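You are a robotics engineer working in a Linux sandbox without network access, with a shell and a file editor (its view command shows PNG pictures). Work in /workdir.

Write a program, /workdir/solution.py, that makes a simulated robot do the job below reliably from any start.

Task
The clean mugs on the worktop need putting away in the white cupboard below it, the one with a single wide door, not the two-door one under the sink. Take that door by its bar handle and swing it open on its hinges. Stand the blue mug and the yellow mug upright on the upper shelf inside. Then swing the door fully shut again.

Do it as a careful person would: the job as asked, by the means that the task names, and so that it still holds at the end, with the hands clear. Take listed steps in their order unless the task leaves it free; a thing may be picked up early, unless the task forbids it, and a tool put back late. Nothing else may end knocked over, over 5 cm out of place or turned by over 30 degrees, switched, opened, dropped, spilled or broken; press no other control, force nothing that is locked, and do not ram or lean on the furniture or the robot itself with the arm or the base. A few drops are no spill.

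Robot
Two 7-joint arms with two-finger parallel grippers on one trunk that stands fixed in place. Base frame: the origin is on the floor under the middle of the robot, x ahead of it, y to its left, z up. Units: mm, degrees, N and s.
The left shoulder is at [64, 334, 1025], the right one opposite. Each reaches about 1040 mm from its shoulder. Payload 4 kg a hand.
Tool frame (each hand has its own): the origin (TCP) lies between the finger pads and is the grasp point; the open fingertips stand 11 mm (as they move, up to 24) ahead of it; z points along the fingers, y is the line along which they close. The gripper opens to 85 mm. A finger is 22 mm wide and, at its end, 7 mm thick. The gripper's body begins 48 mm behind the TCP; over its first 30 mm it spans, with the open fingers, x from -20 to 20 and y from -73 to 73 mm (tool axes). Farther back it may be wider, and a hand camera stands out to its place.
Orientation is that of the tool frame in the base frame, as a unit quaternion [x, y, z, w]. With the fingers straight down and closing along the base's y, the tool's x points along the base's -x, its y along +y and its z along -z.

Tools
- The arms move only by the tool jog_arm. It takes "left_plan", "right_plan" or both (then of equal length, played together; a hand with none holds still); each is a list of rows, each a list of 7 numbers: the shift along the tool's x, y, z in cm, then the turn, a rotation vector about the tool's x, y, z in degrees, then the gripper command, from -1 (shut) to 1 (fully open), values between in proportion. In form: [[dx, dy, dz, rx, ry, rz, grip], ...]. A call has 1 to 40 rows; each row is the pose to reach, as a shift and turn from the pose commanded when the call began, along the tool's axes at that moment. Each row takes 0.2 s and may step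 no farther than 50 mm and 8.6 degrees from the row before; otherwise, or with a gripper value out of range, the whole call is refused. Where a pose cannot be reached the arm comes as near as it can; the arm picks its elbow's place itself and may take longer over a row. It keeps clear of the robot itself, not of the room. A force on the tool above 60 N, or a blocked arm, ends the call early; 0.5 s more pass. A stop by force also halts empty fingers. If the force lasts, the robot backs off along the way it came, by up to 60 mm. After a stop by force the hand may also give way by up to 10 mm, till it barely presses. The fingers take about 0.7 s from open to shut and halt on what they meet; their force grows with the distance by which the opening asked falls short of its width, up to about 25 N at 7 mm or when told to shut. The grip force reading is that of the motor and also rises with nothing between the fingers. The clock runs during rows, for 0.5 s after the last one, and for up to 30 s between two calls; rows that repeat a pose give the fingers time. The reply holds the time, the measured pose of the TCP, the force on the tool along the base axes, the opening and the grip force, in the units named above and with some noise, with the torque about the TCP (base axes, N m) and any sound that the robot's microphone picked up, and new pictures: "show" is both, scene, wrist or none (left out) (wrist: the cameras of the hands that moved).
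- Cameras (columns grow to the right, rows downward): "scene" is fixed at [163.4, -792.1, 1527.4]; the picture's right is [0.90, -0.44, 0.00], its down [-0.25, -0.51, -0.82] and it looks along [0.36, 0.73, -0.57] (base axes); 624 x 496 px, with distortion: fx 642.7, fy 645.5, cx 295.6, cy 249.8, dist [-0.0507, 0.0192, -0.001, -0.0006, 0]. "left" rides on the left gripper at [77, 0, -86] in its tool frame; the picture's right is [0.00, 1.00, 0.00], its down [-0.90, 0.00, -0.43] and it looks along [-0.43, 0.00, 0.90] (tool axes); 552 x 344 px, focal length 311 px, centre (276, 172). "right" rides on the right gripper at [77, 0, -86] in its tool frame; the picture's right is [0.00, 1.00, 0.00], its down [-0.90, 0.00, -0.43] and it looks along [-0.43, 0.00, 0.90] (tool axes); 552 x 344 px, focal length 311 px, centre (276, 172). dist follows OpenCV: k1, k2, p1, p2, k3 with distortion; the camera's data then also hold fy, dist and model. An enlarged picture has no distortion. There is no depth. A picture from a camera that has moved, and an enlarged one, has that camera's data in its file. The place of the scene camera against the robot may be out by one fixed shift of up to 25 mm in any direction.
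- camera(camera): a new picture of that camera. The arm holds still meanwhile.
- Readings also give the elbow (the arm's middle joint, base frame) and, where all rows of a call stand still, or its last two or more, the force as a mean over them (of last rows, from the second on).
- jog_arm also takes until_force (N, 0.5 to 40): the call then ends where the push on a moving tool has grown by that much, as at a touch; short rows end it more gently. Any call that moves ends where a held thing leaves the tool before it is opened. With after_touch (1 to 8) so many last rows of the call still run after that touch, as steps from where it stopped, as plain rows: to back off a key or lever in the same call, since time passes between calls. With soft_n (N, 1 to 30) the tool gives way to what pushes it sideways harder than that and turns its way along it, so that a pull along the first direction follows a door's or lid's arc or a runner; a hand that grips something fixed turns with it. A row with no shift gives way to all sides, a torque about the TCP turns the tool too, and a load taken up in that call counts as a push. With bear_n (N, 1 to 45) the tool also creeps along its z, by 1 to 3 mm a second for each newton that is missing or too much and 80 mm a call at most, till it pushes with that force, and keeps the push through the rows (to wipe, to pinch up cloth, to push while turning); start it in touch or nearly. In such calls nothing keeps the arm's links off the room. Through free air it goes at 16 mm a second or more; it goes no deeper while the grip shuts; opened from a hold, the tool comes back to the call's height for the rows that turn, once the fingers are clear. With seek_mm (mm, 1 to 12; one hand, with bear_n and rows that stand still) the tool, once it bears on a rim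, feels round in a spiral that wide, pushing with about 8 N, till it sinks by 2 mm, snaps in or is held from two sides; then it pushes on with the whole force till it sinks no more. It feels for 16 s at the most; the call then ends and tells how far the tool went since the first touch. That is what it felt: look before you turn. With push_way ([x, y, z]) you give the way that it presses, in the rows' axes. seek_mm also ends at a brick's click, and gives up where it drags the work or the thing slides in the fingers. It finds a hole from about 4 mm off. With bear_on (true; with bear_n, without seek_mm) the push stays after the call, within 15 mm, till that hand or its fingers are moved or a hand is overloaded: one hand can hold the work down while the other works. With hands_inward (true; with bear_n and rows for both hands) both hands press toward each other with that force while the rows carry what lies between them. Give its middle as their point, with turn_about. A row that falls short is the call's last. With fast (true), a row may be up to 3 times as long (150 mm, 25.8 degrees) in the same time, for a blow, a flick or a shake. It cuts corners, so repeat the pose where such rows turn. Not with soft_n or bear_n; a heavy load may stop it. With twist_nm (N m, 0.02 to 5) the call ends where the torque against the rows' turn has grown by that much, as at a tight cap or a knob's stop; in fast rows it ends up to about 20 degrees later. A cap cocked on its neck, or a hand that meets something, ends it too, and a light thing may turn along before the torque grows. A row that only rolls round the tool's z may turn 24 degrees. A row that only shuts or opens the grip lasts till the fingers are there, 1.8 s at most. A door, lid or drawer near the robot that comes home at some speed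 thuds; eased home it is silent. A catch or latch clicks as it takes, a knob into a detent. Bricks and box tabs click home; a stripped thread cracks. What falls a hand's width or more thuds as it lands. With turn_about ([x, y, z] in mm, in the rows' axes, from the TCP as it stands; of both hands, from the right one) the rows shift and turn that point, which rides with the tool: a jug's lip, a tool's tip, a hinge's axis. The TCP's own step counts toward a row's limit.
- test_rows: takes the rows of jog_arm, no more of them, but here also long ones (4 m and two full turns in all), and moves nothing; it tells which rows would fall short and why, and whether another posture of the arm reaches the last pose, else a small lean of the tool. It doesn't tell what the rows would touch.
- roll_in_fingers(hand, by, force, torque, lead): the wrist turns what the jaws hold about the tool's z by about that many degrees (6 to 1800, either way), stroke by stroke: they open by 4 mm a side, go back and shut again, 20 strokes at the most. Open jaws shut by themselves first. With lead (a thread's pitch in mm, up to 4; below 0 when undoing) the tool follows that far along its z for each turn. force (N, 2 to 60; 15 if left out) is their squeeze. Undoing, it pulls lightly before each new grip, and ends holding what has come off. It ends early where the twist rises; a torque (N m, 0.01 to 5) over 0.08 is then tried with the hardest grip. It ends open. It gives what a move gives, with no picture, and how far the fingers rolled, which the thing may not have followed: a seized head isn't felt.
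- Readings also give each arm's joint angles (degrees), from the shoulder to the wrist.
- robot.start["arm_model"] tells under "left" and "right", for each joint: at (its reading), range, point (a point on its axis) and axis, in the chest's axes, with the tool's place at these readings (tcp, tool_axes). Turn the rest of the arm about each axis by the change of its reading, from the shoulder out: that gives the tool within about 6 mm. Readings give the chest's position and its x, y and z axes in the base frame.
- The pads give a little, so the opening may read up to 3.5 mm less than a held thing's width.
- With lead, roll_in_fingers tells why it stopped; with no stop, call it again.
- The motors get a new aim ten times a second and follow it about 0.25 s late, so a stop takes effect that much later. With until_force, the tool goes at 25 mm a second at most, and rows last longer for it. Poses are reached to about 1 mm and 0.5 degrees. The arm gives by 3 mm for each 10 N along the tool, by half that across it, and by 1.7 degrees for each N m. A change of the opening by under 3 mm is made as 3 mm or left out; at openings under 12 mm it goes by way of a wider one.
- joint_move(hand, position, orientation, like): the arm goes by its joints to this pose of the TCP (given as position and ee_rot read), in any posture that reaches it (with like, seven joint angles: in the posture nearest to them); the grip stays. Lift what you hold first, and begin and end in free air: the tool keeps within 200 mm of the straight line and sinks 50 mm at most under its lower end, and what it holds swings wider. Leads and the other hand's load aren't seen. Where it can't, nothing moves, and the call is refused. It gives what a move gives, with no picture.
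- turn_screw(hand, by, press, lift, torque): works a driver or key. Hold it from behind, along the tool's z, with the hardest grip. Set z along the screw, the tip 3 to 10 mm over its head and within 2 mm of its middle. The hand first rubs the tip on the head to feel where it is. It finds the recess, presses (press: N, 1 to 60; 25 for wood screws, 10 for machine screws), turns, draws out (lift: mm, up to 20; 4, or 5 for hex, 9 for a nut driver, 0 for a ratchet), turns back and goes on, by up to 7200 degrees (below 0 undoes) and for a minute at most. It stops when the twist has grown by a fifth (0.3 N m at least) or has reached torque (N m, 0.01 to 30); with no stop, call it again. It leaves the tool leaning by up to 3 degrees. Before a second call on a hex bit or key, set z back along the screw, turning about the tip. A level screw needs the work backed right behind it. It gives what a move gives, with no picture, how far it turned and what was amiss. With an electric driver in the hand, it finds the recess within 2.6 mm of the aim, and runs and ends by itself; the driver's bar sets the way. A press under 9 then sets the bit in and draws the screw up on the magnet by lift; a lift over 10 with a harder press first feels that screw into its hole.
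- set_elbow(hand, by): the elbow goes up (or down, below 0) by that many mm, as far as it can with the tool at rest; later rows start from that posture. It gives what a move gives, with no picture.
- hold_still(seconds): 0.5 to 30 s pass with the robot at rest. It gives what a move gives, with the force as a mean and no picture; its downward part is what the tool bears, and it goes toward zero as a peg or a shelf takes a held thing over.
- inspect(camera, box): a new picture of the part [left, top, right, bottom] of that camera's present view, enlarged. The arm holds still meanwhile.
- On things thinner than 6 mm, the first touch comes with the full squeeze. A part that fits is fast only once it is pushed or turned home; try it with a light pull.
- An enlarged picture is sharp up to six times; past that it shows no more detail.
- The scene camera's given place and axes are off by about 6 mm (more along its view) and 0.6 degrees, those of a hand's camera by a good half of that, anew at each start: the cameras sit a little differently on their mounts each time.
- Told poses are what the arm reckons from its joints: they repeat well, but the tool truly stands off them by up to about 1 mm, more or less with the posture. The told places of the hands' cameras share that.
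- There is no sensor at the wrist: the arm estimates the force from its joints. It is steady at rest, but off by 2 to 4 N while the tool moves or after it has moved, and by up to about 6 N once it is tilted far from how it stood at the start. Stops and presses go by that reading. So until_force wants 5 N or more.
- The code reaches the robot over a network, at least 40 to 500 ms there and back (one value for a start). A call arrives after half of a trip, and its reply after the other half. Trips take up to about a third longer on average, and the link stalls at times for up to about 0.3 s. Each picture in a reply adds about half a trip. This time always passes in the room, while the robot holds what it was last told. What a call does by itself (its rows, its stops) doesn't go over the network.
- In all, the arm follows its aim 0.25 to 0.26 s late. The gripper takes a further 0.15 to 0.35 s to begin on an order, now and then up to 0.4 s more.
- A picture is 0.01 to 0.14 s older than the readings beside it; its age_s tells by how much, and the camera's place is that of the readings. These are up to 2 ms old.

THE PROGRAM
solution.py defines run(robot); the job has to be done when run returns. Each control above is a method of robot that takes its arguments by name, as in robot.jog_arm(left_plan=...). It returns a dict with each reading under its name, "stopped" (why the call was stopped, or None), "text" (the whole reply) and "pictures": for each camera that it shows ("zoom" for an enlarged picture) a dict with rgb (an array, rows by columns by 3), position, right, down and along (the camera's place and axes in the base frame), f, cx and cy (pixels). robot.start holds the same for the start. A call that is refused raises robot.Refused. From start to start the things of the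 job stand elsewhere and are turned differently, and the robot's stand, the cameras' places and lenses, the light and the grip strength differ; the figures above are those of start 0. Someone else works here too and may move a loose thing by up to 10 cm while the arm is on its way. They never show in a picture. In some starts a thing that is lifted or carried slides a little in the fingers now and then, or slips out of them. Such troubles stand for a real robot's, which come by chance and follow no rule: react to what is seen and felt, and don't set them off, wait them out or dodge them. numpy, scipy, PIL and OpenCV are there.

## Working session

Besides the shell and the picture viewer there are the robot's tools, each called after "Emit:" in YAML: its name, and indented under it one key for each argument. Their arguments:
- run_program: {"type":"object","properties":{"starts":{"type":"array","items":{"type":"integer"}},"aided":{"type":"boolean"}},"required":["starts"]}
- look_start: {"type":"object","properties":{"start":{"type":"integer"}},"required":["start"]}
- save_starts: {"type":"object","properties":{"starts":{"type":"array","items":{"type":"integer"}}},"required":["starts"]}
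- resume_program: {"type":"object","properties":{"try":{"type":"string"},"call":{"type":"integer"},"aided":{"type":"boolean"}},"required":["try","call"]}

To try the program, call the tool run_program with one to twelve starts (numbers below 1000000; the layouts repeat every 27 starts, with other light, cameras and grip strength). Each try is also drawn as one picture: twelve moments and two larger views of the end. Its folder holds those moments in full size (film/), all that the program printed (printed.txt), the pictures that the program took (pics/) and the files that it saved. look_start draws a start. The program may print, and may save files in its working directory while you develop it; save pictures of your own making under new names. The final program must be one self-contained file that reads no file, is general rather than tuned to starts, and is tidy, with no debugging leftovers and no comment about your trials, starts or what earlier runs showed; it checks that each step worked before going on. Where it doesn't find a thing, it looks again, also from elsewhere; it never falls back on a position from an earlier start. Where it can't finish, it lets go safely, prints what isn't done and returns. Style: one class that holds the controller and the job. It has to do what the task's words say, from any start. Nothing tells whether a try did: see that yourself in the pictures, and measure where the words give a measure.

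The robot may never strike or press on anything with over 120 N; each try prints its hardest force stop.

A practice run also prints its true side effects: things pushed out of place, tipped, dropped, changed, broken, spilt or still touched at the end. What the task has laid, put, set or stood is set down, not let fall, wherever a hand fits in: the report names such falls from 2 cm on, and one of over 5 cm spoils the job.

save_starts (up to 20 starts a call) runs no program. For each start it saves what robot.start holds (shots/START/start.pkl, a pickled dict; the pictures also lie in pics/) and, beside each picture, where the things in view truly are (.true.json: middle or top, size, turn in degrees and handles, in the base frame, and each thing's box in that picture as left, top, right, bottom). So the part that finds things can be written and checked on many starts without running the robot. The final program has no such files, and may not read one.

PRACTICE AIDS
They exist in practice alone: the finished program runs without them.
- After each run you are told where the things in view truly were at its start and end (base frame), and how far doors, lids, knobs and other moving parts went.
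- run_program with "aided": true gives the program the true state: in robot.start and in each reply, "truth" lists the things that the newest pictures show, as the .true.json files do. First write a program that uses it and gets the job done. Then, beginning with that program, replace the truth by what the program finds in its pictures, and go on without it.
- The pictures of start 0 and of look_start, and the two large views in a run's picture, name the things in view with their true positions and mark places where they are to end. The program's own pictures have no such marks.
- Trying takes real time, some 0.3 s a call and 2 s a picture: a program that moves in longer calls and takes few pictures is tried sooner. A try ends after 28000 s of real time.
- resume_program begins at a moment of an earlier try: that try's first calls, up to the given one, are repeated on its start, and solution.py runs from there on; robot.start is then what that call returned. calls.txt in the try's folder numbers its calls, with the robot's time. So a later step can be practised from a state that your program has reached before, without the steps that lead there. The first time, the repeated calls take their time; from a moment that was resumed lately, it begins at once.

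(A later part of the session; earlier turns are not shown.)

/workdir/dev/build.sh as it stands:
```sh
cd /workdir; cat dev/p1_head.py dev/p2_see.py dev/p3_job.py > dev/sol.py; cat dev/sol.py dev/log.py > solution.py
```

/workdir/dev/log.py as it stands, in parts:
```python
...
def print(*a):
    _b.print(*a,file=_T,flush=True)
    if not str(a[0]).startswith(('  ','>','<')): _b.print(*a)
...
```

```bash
            if abs(mug[2, 3] - plan.mug[2, 3]) > self.MUG_HEIGHT:
                continue
            seen = self.see_mug(view, colour, mug[2, 3], self.yaw_of(mug))
            moved = seen is not None and np.linalg.norm(seen[:3, 3] - mug[:3, 3]) > 15
            if moved or colour == plan.colour:
                self.note_mug(colour, seen)
                suits = suits and seen is not None and not moved
        if not suits:
            return False
        yaw, (least, most) = self.yaw_of(self.mugs[plan.colour]), plan.grasp.handle
        return (least - 3 <= abs(self.wrapped(yaw - plan.grasp.heading)) <= most + 3
                and abs(self.wrapped(yaw - self.yaw_of(plan.mug))) < 20)

    def close_in(self, plan):
        """Bring the open fingers round the mug, steering by its rim. Tells whether they got there."""
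        hand, colour = plan.hand, plan.colour
        for distance, pace in ((60, 15.0), (0, 8.0), (0, 4.0)):
            mug = self.mugs[colour]
            grasp = self.pose(mug[:3, 3] - plan.mug[:3, 3]) @ plan.grasp.pose
            stopped = self.glide(hand, [self.backed_off(grasp, distance)], pace, until_force=10)
            seen = None if stopped else self.see_mouth(self.look(hand), colour, mug, plan.grasp.heading, False)
            self.note_mug(colour, seen)
            if seen is None:
                return False
            if distance == 0 and np.linalg.norm(seen[:3, 3] - mug[:3, 3]) < 5:
                return True
        return False

    def pick_up(self, plan):
        """Approach the mug, looking again on the way, and grip it. Tells whether it is held."""
        hand, grasp = plan.hand, plan.grasp
        self.take_posture(hand, plan.posture)
        self.opening[hand] = grasp.opening
        way = self.way_in(hand, grasp)
        self.travel(hand, way[1:], 30.0)
        if self.still_suits(plan) and self.close_in(plan):
            if grasp.width[0] < self.set_opening(hand, 0.0) < grasp.width[1]:
                plan.mug = self.pose(self.mugs[plan.colour][:3, 3], self.yaw_of(plan.mug))
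                plan.grip = np.linalg.inv(self.tool(hand)) @ plan.mug
                if not grasp.pinch:
                    plan.grip[1, 3] = 0.0       # the fingers centre it
                plan.first_grip = plan.grip
                return True
            self.set_opening(hand, grasp.opening)
            self.note_mug(plan.colour, None)
        self.travel(hand, way[::-1], 20.0)
        return False

    def holds(self, plan):
        return self.state[plan.hand + "_grip_width"] > plan.grasp.width[0] and self.opening[plan.hand] == 0

    def check_grip(self, plan):
        """Look at the mug in the hand and note how it sits. Gives how far it has slid since it was gripped."""
        if not plan.grasp.pinch:
            tool = self.tool(plan.hand)
            heading = np.degrees(np.arctan2(tool[1, 2], tool[0, 2]))
            seen = self.see_mouth(self.look(plan.hand), plan.colour, tool @ plan.grip, heading, True)
            if seen is not None:
                plan.grip = np.linalg.inv(tool) @ seen
        rim = [(0, 0, self.MUG_HEIGHT)]
        return np.linalg.norm(self.placed(plan.grip, rim) - self.placed(plan.first_grip, rim))

    def move_mug(self, plan, goal):
        """Take the held mug to a pose. Tells whether it got there and is still in the hand."""
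        return (self.holds(plan) and self.arrives(plan.hand, [goal @ np.linalg.inv(plan.grip)], 25.0)
                and self.holds(plan))

    def carry(self, plan):
        """Take the held mug along its route and set it down.

        It is put back if it meets something, or if it slides far while it is still over the worktop.
        """
        route = [self.raised(plan.mug, plan.route[0][2, 3] - plan.mug[2, 3]), *plan.route[1:-1]]
        leg = self.interpolated(np.array([route[:2]]), 5.0)[0][0]
        if leg[0, 0, 3] > 40 > 0 > leg[-1, 0, 3]:
            route.insert(1, leg[np.argmax(leg[:, 0, 3] < 15)])      # a last look before it leaves the worktop
        for count, waypoint in enumerate(route):
            if not self.move_mug(plan, waypoint):
                break
            over_worktop = waypoint[0, 3] > 0 and waypoint[2, 3] > self.WORKTOP
            if self.check_grip(plan) > 15 and over_worktop:
                break
        else:
            if self.set_down(plan, plan.route[-1]):
                return
            count = len(route)
        for waypoint in route[:count][::-1]:
            self.move_mug(plan, waypoint)
        self.set_down(plan, plan.mug)

    def set_down(self, plan, goal):
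        """Lower the held mug, upright, until the surface bears it. Tells whether it stands."""
        hand, last_touch = plan.hand, np.inf
        for _ in range(5):
            if not self.holds(plan):
                return False
            level = (self.tool(hand) @ plan.grip)[2, 3] - goal[2, 3]
            route = [self.raised(goal, height) @ np.linalg.inv(plan.grip) for height in (level, -30)]
            touched = self.glide(hand, route, 5.0, until_force=8)
            if not touched or not self.holds(plan):
                return False
            self.check_grip(plan)
            mug = self.tool(hand) @ plan.grip
            if self.lean_of(mug) > 5:
                self.move_mug(plan, self.raised(goal, mug[2, 3] - goal[2, 3] + 15))
            elif min(abs(mug[2, 3] - goal[2, 3]) - 10, abs(mug[2, 3] - last_touch) - 3) < 0:
                return True
            last_touch = mug[2, 3]
        return False

    def let_go(self, plan):
        """Open the fingers, withdraw, and see where the mug stands."""
        hand, tool = plan.hand, self.tool(plan.hand)
        mug = tool @ plan.grip
        if self.holds(plan):
            self.set_opening(hand, plan.grasp.opening)
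        distance = 110.0 if tool[0, 3] > self.OUTSIDE / 2 else 0.0
        back, *onward = self.way_out(hand, tool, distance)
        self.travel(hand, [back], 12.0)
        surface = self.shelf if mug[2, 3] < self.UNDERSIDE else self.WORKTOP
        self.note_mug(plan.colour, self.see_mug(self.look(hand), plan.colour, surface, self.yaw_of(mug)))
        self.travel(hand, onward)

    def stow_mugs(self):
        hand = self.HANDS[self.door_plan.hand == "left"]
        self.find_shelf(hand)
        wanted = list(self.COLOURS)
        for _ in range(12):
            if not set(wanted) <= set(self.mugs):
                self.find_mugs(hand, wanted)
            self.park(hand)
            wanted = [colour for colour in wanted if colour in self.mugs and not self.is_stowed(colour)]
            plan = self.next_plan(wanted)
            if plan is None:
                return
            hand = plan.hand
            if self.pick_up(plan):
                self.carry(plan)
                self.let_go(plan)
        self.park(hand)

    # ---------------------------------------------------------------- the job

    def clear_hands(self):
        """After a failure: open the hands where they are, and lift them away as far as they will go."""
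        for hand in self.HANDS:
            if self.tool(hand)[2, 3] < self.WORKTOP + 200:
                try:
                    holding = self.opening[hand] == 0
                    self.set_opening(hand, min(self.state[hand + "_grip_width"] + 30, self.FULL_OPENING))
                    self.withdraw(hand, 80.0 if holding else 30.0)
                except (self.Trouble, self.robot.Refused) as trouble:
                    print(f"The {hand} hand is not clear: {trouble}")

    def run(self):
        try:
            self.open_door()
            self.stow_mugs()
            self.shut_door()
        except (self.Trouble, self.robot.Refused) as trouble:
            print(f"Stopped: {trouble}")
            self.clear_hands()
        undone = [f"the {colour} mug is not seen on the upper shelf" for colour in self.COLOURS
                  if not self.is_stowed(colour)] + ["the door is not shut"] * (not self.door_shut)
        print("Not done: " + "; ".join(undone) if undone else "Both mugs are on the upper shelf and the door is shut.")


def run(robot):
    MugStower(robot).run()
EOF
python - <<'EOF'
s=open('/workdir/dev/p1_head.py').read()
s=s.replace('''        self.door_plan = None
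''','''        self.door_shut = True
        self.door_plan = None
''').replace('''        self.stowed = set()
''','')
s=s.replace('''    DOOR_GAPS, SINK''','''    BAR_OPENING = 45.0
    DOOR_GAPS, SINK''')
s=s.replace('''(50, 14, 4, (132, 180), 22))
''','''(50, 14, 4, (132, 180), 22))
    RIM_GRASPS = ((45, 9, 0), (35, 3, 6))             # tilt, depth below the rim, cost
''')
s=s.rstrip('\n')+'\n'
open('/workdir/dev/p1_head.py','w').write(s)
s=open('/workdir/dev/log.py').read()
s=s.replace("'find_cupboard measure_cupboard plan_door open_door shut_door check_door measure_shelf find_mugs next_plan pick_up carry set_down let_go see_mug withdraw'","'see_cupboard measure_shut_door plan_door open_door shut_door check_door see_door_angle find_shelf see_shelf find_mugs next_plan pick_up still_suits close_in carry check_grip set_down let_go see_mug see_mouth withdraw grip_bar'")
s=s.replace("not in('route','grip','grasp','pick')","not in('route','grip','grasp','pick','mug','at_mug','cupboard')")
s=s.replace("""print('<',name,r[:3,3],'yaw %.1f lean %.1f'%(self.yaw_of(r),self.lean_of(r)))
        elif r is not None: print('<',name,r)""","""print('<',name,r[:3,3],'yaw %.1f lean %.1f'%(self.yaw_of(r),self.lean_of(r)),score(self,name))
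        elif isinstance(r,tuple): print('<',name,r[0][:3,3],'yaw %.1f'%self.yaw_of(r[0]),r[1])
        elif r is not None or name.startswith('see'): print('<',name,r,score(self,name),'door %.2f'%self.door_angle if name=='check_door' else '')""")
s=s.replace("def _trace(name):","""def score(self,name):
    if name=='see_mug': return '[%.2f %.0f]'%(self.overlap,self.rim)
    if name in('see_mouth','see_shelf'): return str(np.array(self.parts))
    return ''
def _trace(name):""")
s=s.replace("s.log.append((name,kw,r))","r['cupboard']=s.m.cupboard; s.log.append((name,kw,r))")
s=s.replace("try: MugStower(p).run()","p.m=MugStower(p)\n    try: p.m.run()")
open('/workdir/dev/log.py','w').write(s)
EOF
cat > offplan.py <<'EOF'
import sys,time; sys.path.insert(0,'/workdir/dev')
from data import *
from sol import MugStower
np.set_printoptions(precision=0,suppress=True,linewidth=200)
def setup(s):
    class R: start=load(s)
    m=MugStower(R); m.state=dict(R.start); tr=truth(s); m.cupboard=frame(tr)
    for h in m.HANDS: m.state[h+'_joint angles']=m.PARKED
    return m,tr
def stow(m,say=print):
    for i in range(5):
        w=[c for c in m.COLOURS if not m.is_stowed(c)]
        if not w: return i
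        t=time.time(); p=m.next_plan(w)
        if p is None: say('   FAIL'); return None
        g=m.mugs[p.colour]
        say('    ',p.colour,g[:2,3],'yaw %.0f'%m.yaw_of(g),p.hand,'open',p.grasp.opening,'head',p.grasp.heading,'gcost %.0f'%p.grasp.cost,'room %.0f'%p.room,'lift',p.route[0][2,3].round(),'to',p.route[-1][:3,3],'%.0f'%m.yaw_of(p.route[-1]),'%.1fs'%(time.time()-t))
        m.mugs[p.colour]=p.route[-1]
if __name__=='__main__':
  for s in map(int,sys.argv[1:]):
    m,tr=setup(s)
    t=time.time(); p=m.plan_door(m.HANDS); m.door_angle=p.angle; m.shelf=520.
    print(s,m.cupboard[:2,3],'door',p.hand,'%.0f/%.0f'%(p.angle,m.widest_door_angle(p.hand)),p.shut_skew,p.open_skew,p.tilt,p.bearing,'merit %.0f'%p.merit,'%.1fs'%(time.time()-t))
    for c,(q,_) in zip(m.COLOURS,mugs(tr,m.cupboard)): q[2,3]=910; m.mugs[c]=q
    stow(m)
EOF
sh build.sh; (OMP_NUM_THREADS=1 python offplan.py 0 1 2 3 4 5 6 7 8 > /tmp/o1.txt 2>&1 & OMP_NUM_THREADS=1 python offplan.py 9 10 11 12 13 14 15 16 17 > /tmp/o2.txt 2>&1; wait); cat /tmp/o1.txt /tmp/o2.txt
```

```text
0 [ 768. -358.] door left 79/79 0 -15 80 (0, 40) merit 86 4.6s
     blue [ 11. 292.] yaw -61 left open 85.0 head -30.0 gcost 0 room 40 lift 940.0 to [125. 395. 520.] -41 5.1s
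     yellow [17. 43.] yaw 101 right open 85.0 head -65.0 gcost 11 room 21 lift 940.0 to [125. 170. 520.] 156 4.3s
1 [867.  78.] door right 82/82 0 0 70 (0, -40) merit 93 4.8s
     blue [104. 227.] yaw 157 left open 85.0 head -20.0 gcost 8 room 21 lift 940.0 to [125. 170. 520.] 167 3.5s
     yellow [188.  23.] yaw 176 left open 85.0 head -25.0 gcost 22 room 35 lift 940.0 to [125. 320. 520.] -149 2.9s
2 [ 718. -308.] door left 64/64 15 0 80 (0, -40) merit 74 3.6s
     blue [ 42. 190.] yaw -161 left open 85.0 head 15.0 gcost 8 room 20 lift 940.0 to [125. 395. 520.] 174 6.5s
     yellow [179. 180.] yaw -99 left open 85.0 head -50.0 gcost 4 room 25 lift 940.0 to [125. 170. 520.] -79 1.4s
3 [867.   7.] door right 82/82 0 0 70 (-30, -40) merit 95 5.0s
     blue [169. 222.] yaw -72 left open 85.0 head -40.0 gcost 0 room 37 lift 940.0 to [125. 170. 520.] -42 2.8s
     yellow [179.  23.] yaw 162 left open 85.0 head -30.0 gcost 19 room 35 lift 940.0 to [125. 395. 520.] -158 2.3s
4 [867. -64.] door right 82/82 0 0 80 (-30, -40) merit 93 5.2s
     yellow [34. 62.] yaw -11 left open 85.0 head -20.0 gcost 0 room 39 lift 940.0 to [125. 170. 520.] -1 4.3s
     blue [143. 226.] yaw -158 right open 85.0 head 10.0 gcost 10 room 21 lift 940.0 to [125. 395. 520.] -178 2.8s
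5 [ 768. -408.] door left 76/79 0 -15 80 (0, -40) merit 83 4.6s
     yellow [51. 37.] yaw -4 right open 85.0 head 30.0 gcost 0 room 20 lift 940.0 to [125. 170. 520.] -44 2.8s
     blue [ 40. 185.] yaw -85 left open 85.0 head -55.0 gcost 0 room 40 lift 940.0 to [125. 395. 520.] -40 1.3s
6 [ 768. -408.] door left 76/79 0 -15 80 (0, -40) merit 83 4.6s
     yellow [79. 36.] yaw 2 right open 85.0 head 0.0 gcost 0 room 33 lift 940.0 to [125. 170. 520.] -8 2.7s
     blue [ 22. 313.] yaw -177 left open 85.0 head 0.0 gcost 8 room 21 lift 940.0 to [125. 470. 520.] -167 1.2s
7 [867.  78.] door right 82/82 0 0 70 (0, -40) merit 92 4.8s
     blue [ 1. 12.] yaw 2 left open 85.0 head -10.0 gcost 0 room 29 lift 940.0 to [125. 170. 520.] 2 4.5s
     yellow [184.  28.] yaw 172 left open 85.0 head -20.0 gcost 19 room 26 lift 940.0 to [125. 320. 520.] -158 3.0s
8 [ 768. -458.] door left 69/79 15 -15 80 (30, -40) merit 78 4.6s
     blue [ 13. 276.] yaw -50 left open 85.0 head -20.0 gcost 0 room 31 lift 940.0 to [125. 395. 520.] -60 3.1s
     yellow [114.  92.] yaw -142 right open 85.0 head 35.0 gcost 8 room 21 lift 940.0 to [125. 245. 520.] 173 1.5s
9 [ 768. -358.] door left 79/79 0 -15 80 (0, 40) merit 87 4.5s
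     blue [ 28. 283.] yaw 116 right open 85.0 head 75.0 gcost 2 room 26 lift 940.0 to [125. 170. 520.] 31 3.7s
     yellow [175.  60.] yaw -140 right open 85.0 head 35.0 gcost 8 room 21 lift 940.0 to [125. 395. 520.] -165 1.5s
10 [ 768. -308.] door left 79/79 0 0 80 (0, 40) merit 86 4.5s
     yellow [121.  73.] yaw 140 right open 85.0 head -40.0 gcost 8 room 14 lift 940.0 to [125. 245. 520.] -170 1.8s
     blue [ 82. 204.] yaw 90 right open 85.0 head 60.0 gcost 0 room 35 lift 928.0 to [ 82. 204. 910.] -10 7.3s
     blue [ 82. 204.] yaw -10 left open 85.0 head 0.0 gcost 0 room 34 lift 940.0 to [125. 395. 520.] -0 1.3s
11 [867. -64.] door right 82/82 0 0 80 (-30, -40) merit 93 5.1s
     blue [ 80. 173.] yaw -25 left open 85.0 head 0.0 gcost 0 room 27 lift 940.0 to [125. 170. 520.] -35 2.8s
     yellow [47. 33.] yaw -164 right open 85.0 head 10.0 gcost 9 room 21 lift 940.0 to [125. 395. 520.] 176 1.5s
12 [ 768. -358.] door left 79/79 0 -15 80 (0, 40) merit 87 4.6s
     blue [ 93. 179.] yaw 104 right open 85.0 head 55.0 gcost 4 room 22 lift 940.0 to [125. 170. 520.] 39 3.7s
     yellow [175.  60.] yaw -140 right open 85.0 head 35.0 gcost 8 room 21 lift 940.0 to [125. 395. 520.] -165 1.5s
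13 [867.  78.] door right 82/82 0 0 70 (0, -40) merit 93 5.0s
     blue [27. 17.] yaw -180 left open 85.0 head -15.0 gcost 11 room 21 lift 940.0 to [125. 170. 520.] -175 5.3s
     yellow [151.   8.] yaw 94 left open 85.0 head -70.0 gcost 12 room 21 lift 940.0 to [125. 320. 520.] 174 3.2s
14 [ 718. -358.] door left 64/64 0 0 80 (0, 40) merit 75 3.8s
     yellow [ 28. 208.] yaw 126 right open 85.0 head 75.0 gcost 5 room 32 lift 940.0 to [125. 395. 520.] 61 3.0s
     blue [153. 225.] yaw 28 right open 85.0 head 0.0 gcost 0 room 34 lift 940.0 to [125. 170. 520.] -2 4.8s
15 [ 867. -134.] door right 82/82 0 0 80 (-30, -40) merit 93 5.3s
     blue [143. 236.] yaw -147 right open 85.0 head 20.0 gcost 11 room 21 lift 940.0 to [125. 170. 520.] -177 7.2s
     yellow [174.  60.] yaw -140 left open 36.0 head -60.0 gcost 6 room 24 lift 928.0 to [ 45. 250. 910.] -70 3.8s
     yellow [ 45. 250.] yaw -70 left open 85.0 head -40.0 gcost 0 room 28 lift 940.0 to [125. 395. 520.] -20 1.2s
16 [ 768. -358.] door left 79/79 0 -15 80 (0, 40) merit 87 4.5s
     yellow [88. 22.] yaw 15 right open 85.0 head 0.0 gcost 0 room 23 lift 940.0 to [125. 170. 520.] 5 4.0s
     blue [ 32. 228.] yaw -150 right open 85.0 head 30.0 gcost 8 room 21 lift 940.0 to [125. 395. 520.] -170 2.4s
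17 [867. -63.] door right 82/82 0 0 80 (-30, -40) merit 93 5.0s
     blue [ 95. 211.] yaw 15 left open 85.0 head 0.0 gcost 0 room 40 lift 940.0 to [125. 170. 520.] 5 3.7s
     yellow [45. 30.] yaw 1 right open 85.0 head 0.0 gcost 0 room 32 lift 940.0 to [125. 395. 520.] -9 2.4s
```

```bash
cd /workdir; sh dev/build.sh; python -c "
import ast;ast.parse(open('solution.py').read());print('ok')"; wc -l solution.py dev/sol.py; grep -n "stowed\b" dev/sol.py | head -20; cat dev/log.py
```

```text
ok
  1252 solution.py
  1204 dev/sol.py
  2456 total
738:    def is_stowed(self, colour):
954:        if any(map(self.is_stowed, self.COLOURS)):
1167:            wanted = [colour for colour in wanted if colour in self.mugs and not self.is_stowed(colour)]
1199:                  if not self.is_stowed(colour)] + ["the door is not shut"] * (not self.door_shut)


import pickle as _pk, time as _tm
import builtins as _b
_T=open('trace.txt','w')
def print(*a):
    _b.print(*a,file=_T,flush=True)
    if not str(a[0]).startswith(('  ','>','<')): _b.print(*a)
np.set_printoptions(precision=1,suppress=True,linewidth=200)
class _Proxy:
    def __init__(s,robot): s._r=robot; s.start=robot.start; s.Refused=robot.Refused; s.n=0; s.log=[('start',{},robot.start)]
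    def __getattr__(s,name):
        f=getattr(s._r,name)
        def call(**kw):
            s.n+=1
            try: r=f(**kw)
            except s.Refused as e: print('REFUSED',s.n,name,e); raise
            r['cupboard']=s.m.cupboard; s.log.append((name,kw,r))
            h=kw.get('hand') or ('left' if 'left_plan' in kw else 'right' if 'right_plan' in kw else None)
            if h and name!='test_rows':
                extra=[l for l in r['text'].split('\n') if not l.startswith(('left_','right_','time','chest','left joints','right joints'))]
                print('  ',s.n,name[:3],h[0],'t',r['time'],'p',r[h+'_position'],'F',r[h+'_ft_force'],'w',r[h+'_grip_width'],'q',[round(v) for v in r[h+'_joint angles']],' | '.join(extra)[:160])
            return r
        return call
def score(self,name):
    if name=='see_mug': return '[%.2f %.0f]'%(self.overlap,self.rim)
    if name in('see_mouth','see_shelf'): return str(np.array(self.parts))
    return ''
def _trace(name):
    f=getattr(MugStower,name,None)
    if f is None: return
    def g(self,*a,**k):
        t=_tm.process_time(); print('>',name,*[x for x in a if isinstance(x,(str,list)) and len(str(x))<40]); r=f(self,*a,**k)
        if isinstance(r,SimpleNamespace):
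            d={k:(np.round(v,1) if isinstance(v,(float,np.ndarray)) else v) for k,v in vars(r).items() if k not in('route','grip','grasp','pick','mug','at_mug','cupboard')}
            if hasattr(r,'grasp'): d.update(heading=r.grasp.heading,opening=r.grasp.opening,gcost=round(r.grasp.cost,1),goal=r.route[-1][:3,3].round(),lift=r.route[0][2,3])
            print('<',name,' '.join(f'{k}={v}' for k,v in d.items()),'cpu %.1f'%(_tm.process_time()-t))
        elif isinstance(r,np.ndarray) and r.shape==(4,4): print('<',name,r[:3,3],'yaw %.1f lean %.1f'%(self.yaw_of(r),self.lean_of(r)),score(self,name))
        elif isinstance(r,tuple): print('<',name,r[0][:3,3],'yaw %.1f'%self.yaw_of(r[0]),r[1])
        elif r is not None or name.startswith('see'): print('<',name,r,score(self,name),'door %.2f'%self.door_angle if name=='check_door' else '')
        return r
    setattr(MugStower,name,g)
for _n in 'see_cupboard measure_shut_door plan_door open_door shut_door check_door see_door_angle find_shelf see_shelf find_mugs next_plan pick_up still_suits close_in carry check_grip set_down let_go see_mug see_mouth withdraw grip_bar'.split(): _trace(_n)
def run(robot):
    p=_Proxy(robot)
    p.m=MugStower(p)
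    try: p.m.run()
    finally: _pk.dump(p.log,open('log.pkl','wb'))
```

Emit:
run_program:
  starts: [6,7,9,10,11,12,14,16,17,8]
  aided: true

```text
start 6: the program ran to its end; ended at 331 s after 128 calls; force stops 0; side effects: none; picture: runs/009_start6/film.png
truly, at the start (base frame, mm): laundry counter cupboard door middle [777.0, -110.0, 510.0], turned to 0.0 degrees (shut 0.0, open 94.0); mug middle [771.0, -96.0, 957.0], turned -177.0 degrees; mug middle [866.0, -371.0, 957.0], turned 2.0 degrees
truly, at the end (base frame, mm): laundry counter cupboard door middle [777.0, -110.0, 510.0], turned to -0.0 degrees (shut 0.0, open 94.0); iron heat dial middle [290.0, -715.0, 958.0], turned to 0.0 degrees (shut 0.0, open 270.0)
truly, parts that move: laundry counter cupboard door turns from 0 (shut) to 94 (open) degrees: 0 at the start, 0 to 80.2 on the way, -0 at the end; ultrasonic cleaner start key slides from 0 (shut) to 2 (open) mm: -0 at the start, -0 to -0 on the way, -0 at the end; right laundry counter sink cupboard door turns from 0 (shut) to 94 (open) degrees: 0 at the start, 0 to 0 on the way, 0 at the end; kettle switch turns from 0 (shut) to 14 (open) degrees: 0 at the start, 0 to 0 on the way, 0 at the end; iron heat dial turns from 0 (shut) to 270 (open) degrees: 0 at the start, 0 to 0 on the way, 0 at the end
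Both mugs are on the upper shelf and the door is shut.

start 7: the program ran to its end; ended at 297 s after 107 calls; force stops 0; side effects: none; picture: runs/009_start7/film.png
truly, at the start (base frame, mm): laundry counter cupboard door middle [662.0, 295.0, 510.0], turned to 0.0 degrees (shut 0.0, open 94.0); mug middle [872.0, 101.0, 957.0], turned 47.0 degrees; mug middle [962.0, 217.0, 957.0], turned -143.0 degrees; brooch middle [670.0, 444.0, 916.0], turned -135.0 degrees; measuring jug middle [592.0, 579.0, 982.0], turned -45.0 degrees; thimble middle [727.0, 388.0, 921.0], turned -135.0 degrees
truly, at the end (base frame, mm): laundry counter cupboard door middle [662.0, 295.0, 510.0], turned to -0.0 degrees (shut 0.0, open 94.0); mug middle [851.0, 298.0, 567.0], turned 47.0 degrees; laundry counter cupboard top shelf top [866.0, 498.0, 520.0], turned -45.0 degrees; mug middle [677.0, 427.0, 567.0], turned -103.0 degrees; measuring jug middle [592.0, 579.0, 982.0], turned -45.0 degrees
truly, parts that move: laundry counter cupboard door turns from 0 (shut) to 94 (open) degrees: 0 at the start, 0 to 82.9 on the way, -0 at the end; ultrasonic cleaner start key slides from 0 (shut) to 2 (open) mm: -0 at the start, -0 to -0 on the way, -0 at the end; right laundry counter sink cupboard door turns from 0 (shut) to 94 (open) degrees: 0 at the start, 0 to 0 on the way, 0 at the end; kettle switch turns from 0 (shut) to 14 (open) degrees: 0 at the start, 0 to 0 on the way, 0 at the end; kettle lid turns from 0 (shut) to 82 (open) degrees: -0 at the start, -0 to -0 on the way, -0 at the end
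Both mugs are on the upper shelf and the door is shut.

start 9: the program ran to its end; ended at 217 s after 87 calls; force stops 0; side effects: mug tipped; mug was dropped, not set down; picture: runs/009_start9/film.png
truly, at the start (base frame, mm): laundry counter cupboard door middle [777.0, -60.0, 510.0], turned to 0.0 degrees (shut 0.0, open 94.0); mug middle [788.0, -58.0, 957.0], turned 116.0 degrees; mug middle [928.0, -310.0, 957.0], turned -140.0 degrees
truly, at the end (base frame, mm): laundry counter cupboard door middle [477.0, -293.0, 510.0], turned to 79.0 degrees (shut 0.0, open 94.0); mug middle [307.0, 216.0, 31.0], turned 54.0 degrees; mug middle [928.0, -310.0, 957.0], turned -140.0 degrees; thimble middle [888.0, -40.0, 921.0], turned 180.0 degrees; kettle switch middle [1051.0, -288.0, 948.0], turned to 0.0 degrees (shut 0.0, open 14.0); brooch middle [888.0, 40.0, 916.0], turned 180.0 degrees; kettle lid middle [1148.0, -236.0, 1125.0], turned to -0.0 degrees (shut 0.0, open 82.0); ultrasonic cleaner start key middle [1045.0, -46.0, 958.0], slid to -0.0 (shut 0.0, open 2.0); kettle middle [1148.0, -264.0, 1024.0], turned -90.0 degrees
truly, parts that move: laundry counter cupboard door turns from 0 (shut) to 94 (open) degrees: 0 at the start, 0 to 79 on the way, 79 at the end; ultrasonic cleaner start key slides from 0 (shut) to 2 (open) mm: -0 at the start, -0 to -0 on the way, -0 at the end; right laundry counter sink cupboard door turns from 0 (shut) to 94 (open) degrees: 0 at the start, 0 to 0 on the way, 0 at the end; kettle switch turns from 0 (shut) to 14 (open) degrees: 0 at the start, 0 to 0 on the way, 0 at the end; kettle lid turns from 0 (shut) to 82 (open) degrees: -0 at the start, -0 to -0 on the way, -0 at the end
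Stopped: the right hand did not arrive: stopped in row 3 (right hand): the arm was blocked; the commanded pose is now the measured one
Not done: the blue mug is not seen on the upper shelf; the yellow mug is not seen on the upper shelf; the door is not shut

start 10: the program ran to its end; ended at 281 s after 109 calls; force stops 0; side effects: none; picture: runs/009_start10/film.png
truly, at the start (base frame, mm): laundry counter cupboard door middle [777.0, -10.0, 510.0], turned to 0.0 degrees (shut 0.0, open 94.0); mug middle [850.0, -85.0, 957.0], turned 90.0 degrees; mug middle [874.0, -223.0, 957.0], turned 140.0 degrees
truly, at the end (base frame, mm): laundry counter cupboard door middle [777.0, -10.0, 510.0], turned to -0.0 degrees (shut 0.0, open 94.0); iron heat dial middle [290.0, -615.0, 958.0], turned to 0.0 degrees (shut 0.0, open 270.0); iron middle [290.0, -600.0, 955.0], turned -90.0 degrees
truly, parts that move: laundry counter cupboard door turns from 0 (shut) to 94 (open) degrees: 0 at the start, 0 to 80.2 on the way, -0 at the end; ultrasonic cleaner start key slides from 0 (shut) to 2 (open) mm: -0 at the start, -0 to -0 on the way, -0 at the end; right laundry counter sink cupboard door turns from 0 (shut) to 94 (open) degrees: 0 at the start, 0 to 0 on the way, 0 at the end; kettle switch turns from 0 (shut) to 14 (open) degrees: 0 at the start, 0 to 0 on the way, 0 at the end; kettle lid turns from 0 (shut) to 82 (open) degrees: -0 at the start, -0 to -0 on the way, -0 at the end; iron heat dial turns from 0 (shut) to 270 (open) degrees: 0 at the start, 0 to 0 on the way, 0 at the end
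Both mugs are on the upper shelf and the door is shut.

start 11: the program ran to its end; ended at 334 s after 126 calls; force stops 0; side effects: none; picture: runs/009_start11/film.png
truly, at the start (base frame, mm): laundry counter cupboard door middle [662.0, 154.0, 510.0], turned to 0.0 degrees (shut 0.0, open 94.0); mug middle [819.0, 122.0, 957.0], turned 20.0 degrees; mug middle [868.0, -24.0, 957.0], turned -119.0 degrees; measuring jug middle [593.0, 437.0, 982.0], turned -45.0 degrees
truly, at the end (base frame, mm): laundry counter cupboard door middle [662.0, 154.0, 510.0], turned to -0.0 degrees (shut 0.0, open 94.0); mug middle [797.0, 206.0, 567.0], turned 54.0 degrees; laundry counter cupboard top shelf top [866.0, 357.0, 520.0], turned -45.0 degrees; measuring jug middle [593.0, 437.0, 982.0], turned -45.0 degrees
truly, parts that move: laundry counter cupboard door turns from 0 (shut) to 94 (open) degrees: 0 at the start, 0 to 82.9 on the way, -0 at the end; ultrasonic cleaner start key slides from 0 (shut) to 2 (open) mm: -0 at the start, -0 to -0 on the way, -0 at the end; right laundry counter sink cupboard door turns from 0 (shut) to 94 (open) degrees: 0 at the start, 0 to 0 on the way, 0 at the end; kettle switch turns from 0 (shut) to 14 (open) degrees: 0 at the start, 0 to 0 on the way, 0 at the end; kettle lid turns from 0 (shut) to 82 (open) degrees: -0 at the start, -0 to -0 on the way, -0 at the end
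REFUSED 44 joint_move it found no way there; nothing moved
Both mugs are on the upper shelf and the door is shut.

start 12: the program ran to its end; ended at 265 s after 109 calls; force stops 0; side effects: none; picture: runs/009_start12/film.png
truly, at the start (base frame, mm): laundry counter cupboard door middle [777.0, -60.0, 510.0], turned to 0.0 degrees (shut 0.0, open 94.0); mug middle [856.0, -161.0, 957.0], turned 104.0 degrees; mug middle [928.0, -310.0, 957.0], turned -140.0 degrees
truly, at the end (base frame, mm): laundry counter cupboard door middle [777.0, -60.0, 510.0], turned to -0.0 degrees (shut 0.0, open 94.0); iron heat dial middle [290.0, -665.0, 958.0], turned to 0.0 degrees (shut 0.0, open 270.0); iron middle [290.0, -650.0, 955.0], turned -90.0 degrees
truly, parts that move: laundry counter cupboard door turns from 0 (shut) to 94 (open) degrees: 0 at the start, 0 to 79.3 on the way, -0 at the end; iron heat dial turns from 0 (shut) to 270 (open) degrees: 0 at the start, 0 to 0 on the way, 0 at the end; ultrasonic cleaner start key slides from 0 (shut) to 2 (open) mm: -0 at the start, -0 to -0 on the way, -0 at the end; right laundry counter sink cupboard door turns from 0 (shut) to 94 (open) degrees: 0 at the start, 0 to 0 on the way, 0 at the end; kettle switch turns from 0 (shut) to 14 (open) degrees: 0 at the start, 0 to 0 on the way, 0 at the end; kettle lid turns from 0 (shut) to 82 (open) degrees: -0 at the start, -0 to -0 on the way, -0 at the end
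Both mugs are on the upper shelf and the door is shut.

start 14: the program ran to its end; ended at 243 s after 93 calls; force stops 0; side effects: none; picture: runs/009_start14/film.png
truly, at the start (base frame, mm): laundry counter cupboard door middle [727.0, -60.0, 510.0], turned to 0.0 degrees (shut 0.0, open 94.0); mug middle [888.0, -124.0, 957.0], turned 28.0 degrees; mug middle [735.0, -135.0, 957.0], turned 126.0 degrees
truly, at the end (base frame, mm): laundry counter cupboard door middle [454.0, -219.0, 510.0], turned to 64.0 degrees (shut 0.0, open 94.0); mug middle [876.0, -134.0, 957.0], turned 22.0 degrees; mug middle [849.0, 54.0, 567.0], turned 62.0 degrees; thimble middle [838.0, -40.0, 921.0], turned 180.0 degrees; brooch middle [838.0, 40.0, 916.0], turned 180.0 degrees; ultrasonic cleaner start key middle [995.0, -46.0, 958.0], slid to -0.0 (shut 0.0, open 2.0); kettle switch middle [1001.0, -288.0, 948.0], turned to 0.0 degrees (shut 0.0, open 14.0); kettle lid middle [1098.0, -236.0, 1125.0], turned to -0.0 degrees (shut 0.0, open 82.0); kettle middle [1098.0, -264.0, 1024.0], turned -90.0 degrees; ultrasonic cleaner middle [1077.0, -10.0, 960.0], turned -90.0 degrees; measuring jug middle [878.0, 190.0, 982.0], turned -90.0 degrees; kettle base middle [1098.0, -232.0, 921.0], turned -90.0 degrees
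truly, parts that move: laundry counter cupboard door turns from 0 (shut) to 94 (open) degrees: 0 at the start, 0 to 64 on the way, 64 at the end; iron heat dial turns from 0 (shut) to 270 (open) degrees: 0 at the start, 0 to 0 on the way, 0 at the end; ultrasonic cleaner start key slides from 0 (shut) to 2 (open) mm: -0 at the start, -0 to -0 on the way, -0 at the end; right laundry counter sink cupboard door turns from 0 (shut) to 94 (open) degrees: 0 at the start, 0 to 0 on the way, 0 at the end; kettle switch turns from 0 (shut) to 14 (open) degrees: 0 at the start, 0 to 0 on the way, 0 at the end; kettle lid turns from 0 (shut) to 82 (open) degrees: -0 at the start, -0 to -0 on the way, -0 at the end
Stopped: the right hand did not arrive: stopped in row 1 (right hand): the held thing left the tool; the commanded pose is now the measured one
Not done: the blue mug is not seen on the upper shelf; the door is not shut

start 16: the program ran to its end; ended at 267 s after 113 calls; force stops 1, the hardest at 104 N; side effects: mug tipped; mug was let fall 3 cm into its place; picture: runs/009_start16/film.png
truly, at the start (base frame, mm): laundry counter cupboard door middle [777.0, -60.0, 510.0], turned to 0.0 degrees (shut 0.0, open 94.0); mug middle [784.0, -139.0, 957.0], turned -150.0 degrees; mug middle [874.0, -331.0, 957.0], turned 15.0 degrees
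truly, at the end (base frame, mm): laundry counter cupboard door middle [473.0, -312.0, 510.0], turned to 82.9 degrees (shut 0.0, open 94.0); mug middle [805.0, 80.0, 549.0], turned -122.0 degrees; laundry counter cupboard top shelf top [1065.0, -61.0, 520.0], turned -90.0 degrees; mug middle [904.0, -173.0, 567.0], turned 16.0 degrees; brooch middle [888.0, 40.0, 916.0], turned 180.0 degrees; thimble middle [888.0, -40.0, 921.0], turned 180.0 degrees; measuring jug middle [928.0, 190.0, 982.0], turned -90.0 degrees; ultrasonic cleaner start key middle [1045.0, -46.0, 958.0], slid to -0.0 (shut 0.0, open 2.0); ultrasonic cleaner middle [1127.0, -10.0, 960.0], turned -90.0 degrees
truly, parts that move: laundry counter cupboard door turns from 0 (shut) to 94 (open) degrees: 0 at the start, 0 to 82.9 on the way, 82.9 at the end; ultrasonic cleaner start key slides from 0 (shut) to 2 (open) mm: -0 at the start, -0 to -0 on the way, -0 at the end; right laundry counter sink cupboard door turns from 0 (shut) to 94 (open) degrees: 0 at the start, 0 to 0 on the way, 0 at the end; kettle switch turns from 0 (shut) to 14 (open) degrees: 0 at the start, 0 to 0 on the way, 0 at the end; kettle lid turns from 0 (shut) to 82 (open) degrees: -0 at the start, -0 to -0 on the way, -0 at the end
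Stopped: the right hand did not arrive: stopped in row 10 (right hand): the arm was blocked (hand on something outside); the commanded pose is now the measured one
The right hand is not clear: the right hand did not arrive: stopped in row 5 (right hand): the force on the tool passed its limit at 104 N (the readings are from after the stop); the commanded pose is now the measured one
Not done: the blue mug is not seen on the upper shelf; the door is not shut

start 17: the program ran to its end; ended at 263 s after 109 calls; force stops 0; side effects: none; picture: runs/009_start17/film.png
truly, at the start (base frame, mm): laundry counter cupboard door middle [662.0, 154.0, 510.0], turned to 0.0 degrees (shut 0.0, open 94.0); mug middle [795.0, 170.0, 957.0], turned 60.0 degrees; mug middle [891.0, 4.0, 957.0], turned 46.0 degrees; measuring jug middle [592.0, 437.0, 982.0], turned -45.0 degrees; brooch middle [670.0, 303.0, 916.0], turned -135.0 degrees; thimble middle [727.0, 246.0, 921.0], turned -135.0 degrees
truly, at the end (base frame, mm): laundry counter cupboard door middle [662.0, 154.0, 510.0], turned to -0.0 degrees (shut 0.0, open 94.0); mug middle [848.0, 157.0, 567.0], turned 54.0 degrees; laundry counter cupboard top shelf top [866.0, 357.0, 520.0], turned -45.0 degrees; measuring jug middle [592.0, 437.0, 982.0], turned -45.0 degrees
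truly, parts that move: laundry counter cupboard door turns from 0 (shut) to 94 (open) degrees: 0 at the start, 0 to 83 on the way, -0 at the end; ultrasonic cleaner start key slides from 0 (shut) to 2 (open) mm: -0 at the start, -0 to -0 on the way, -0 at the end; right laundry counter sink cupboard door turns from 0 (shut) to 94 (open) degrees: 0 at the start, 0 to 0 on the way, 0 at the end; kettle switch turns from 0 (shut) to 14 (open) degrees: 0 at the start, 0 to 0 on the way, 0 at the end
Both mugs are on the upper shelf and the door is shut.

start 8: the program ran to its end; ended at 296 s after 110 calls; force stops 0; side effects: none; picture: runs/009_start8/film.png
truly, at the start (base frame, mm): laundry counter cupboard door middle [777.0, -160.0, 510.0], turned to 0.0 degrees (shut 0.0, open 94.0); mug middle [793.0, -197.0, 957.0], turned -50.0 degrees; mug middle [867.0, -378.0, 957.0], turned -142.0 degrees
truly, at the end (base frame, mm): laundry counter cupboard door middle [777.0, -160.0, 510.0], turned to 0.0 degrees (shut 0.0, open 94.0)
truly, parts that move: laundry counter cupboard door turns from 0 (shut) to 94 (open) degrees: 0 at the start, 0 to 75.2 on the way, 0 at the end; ultrasonic cleaner start key slides from 0 (shut) to 2 (open) mm: -0 at the start, -0 to -0 on the way, -0 at the end; right laundry counter sink cupboard door turns from 0 (shut) to 94 (open) degrees: 0 at the start, 0 to 0 on the way, 0 at the end; kettle switch turns from 0 (shut) to 14 (open) degrees: 0 at the start, 0 to 0 on the way, 0 at the end; kettle lid turns from 0 (shut) to 82 (open) degrees: -0 at the start, -0 to -0 on the way, -0 at the end
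Both mugs are on the upper shelf and the door is shut.
```

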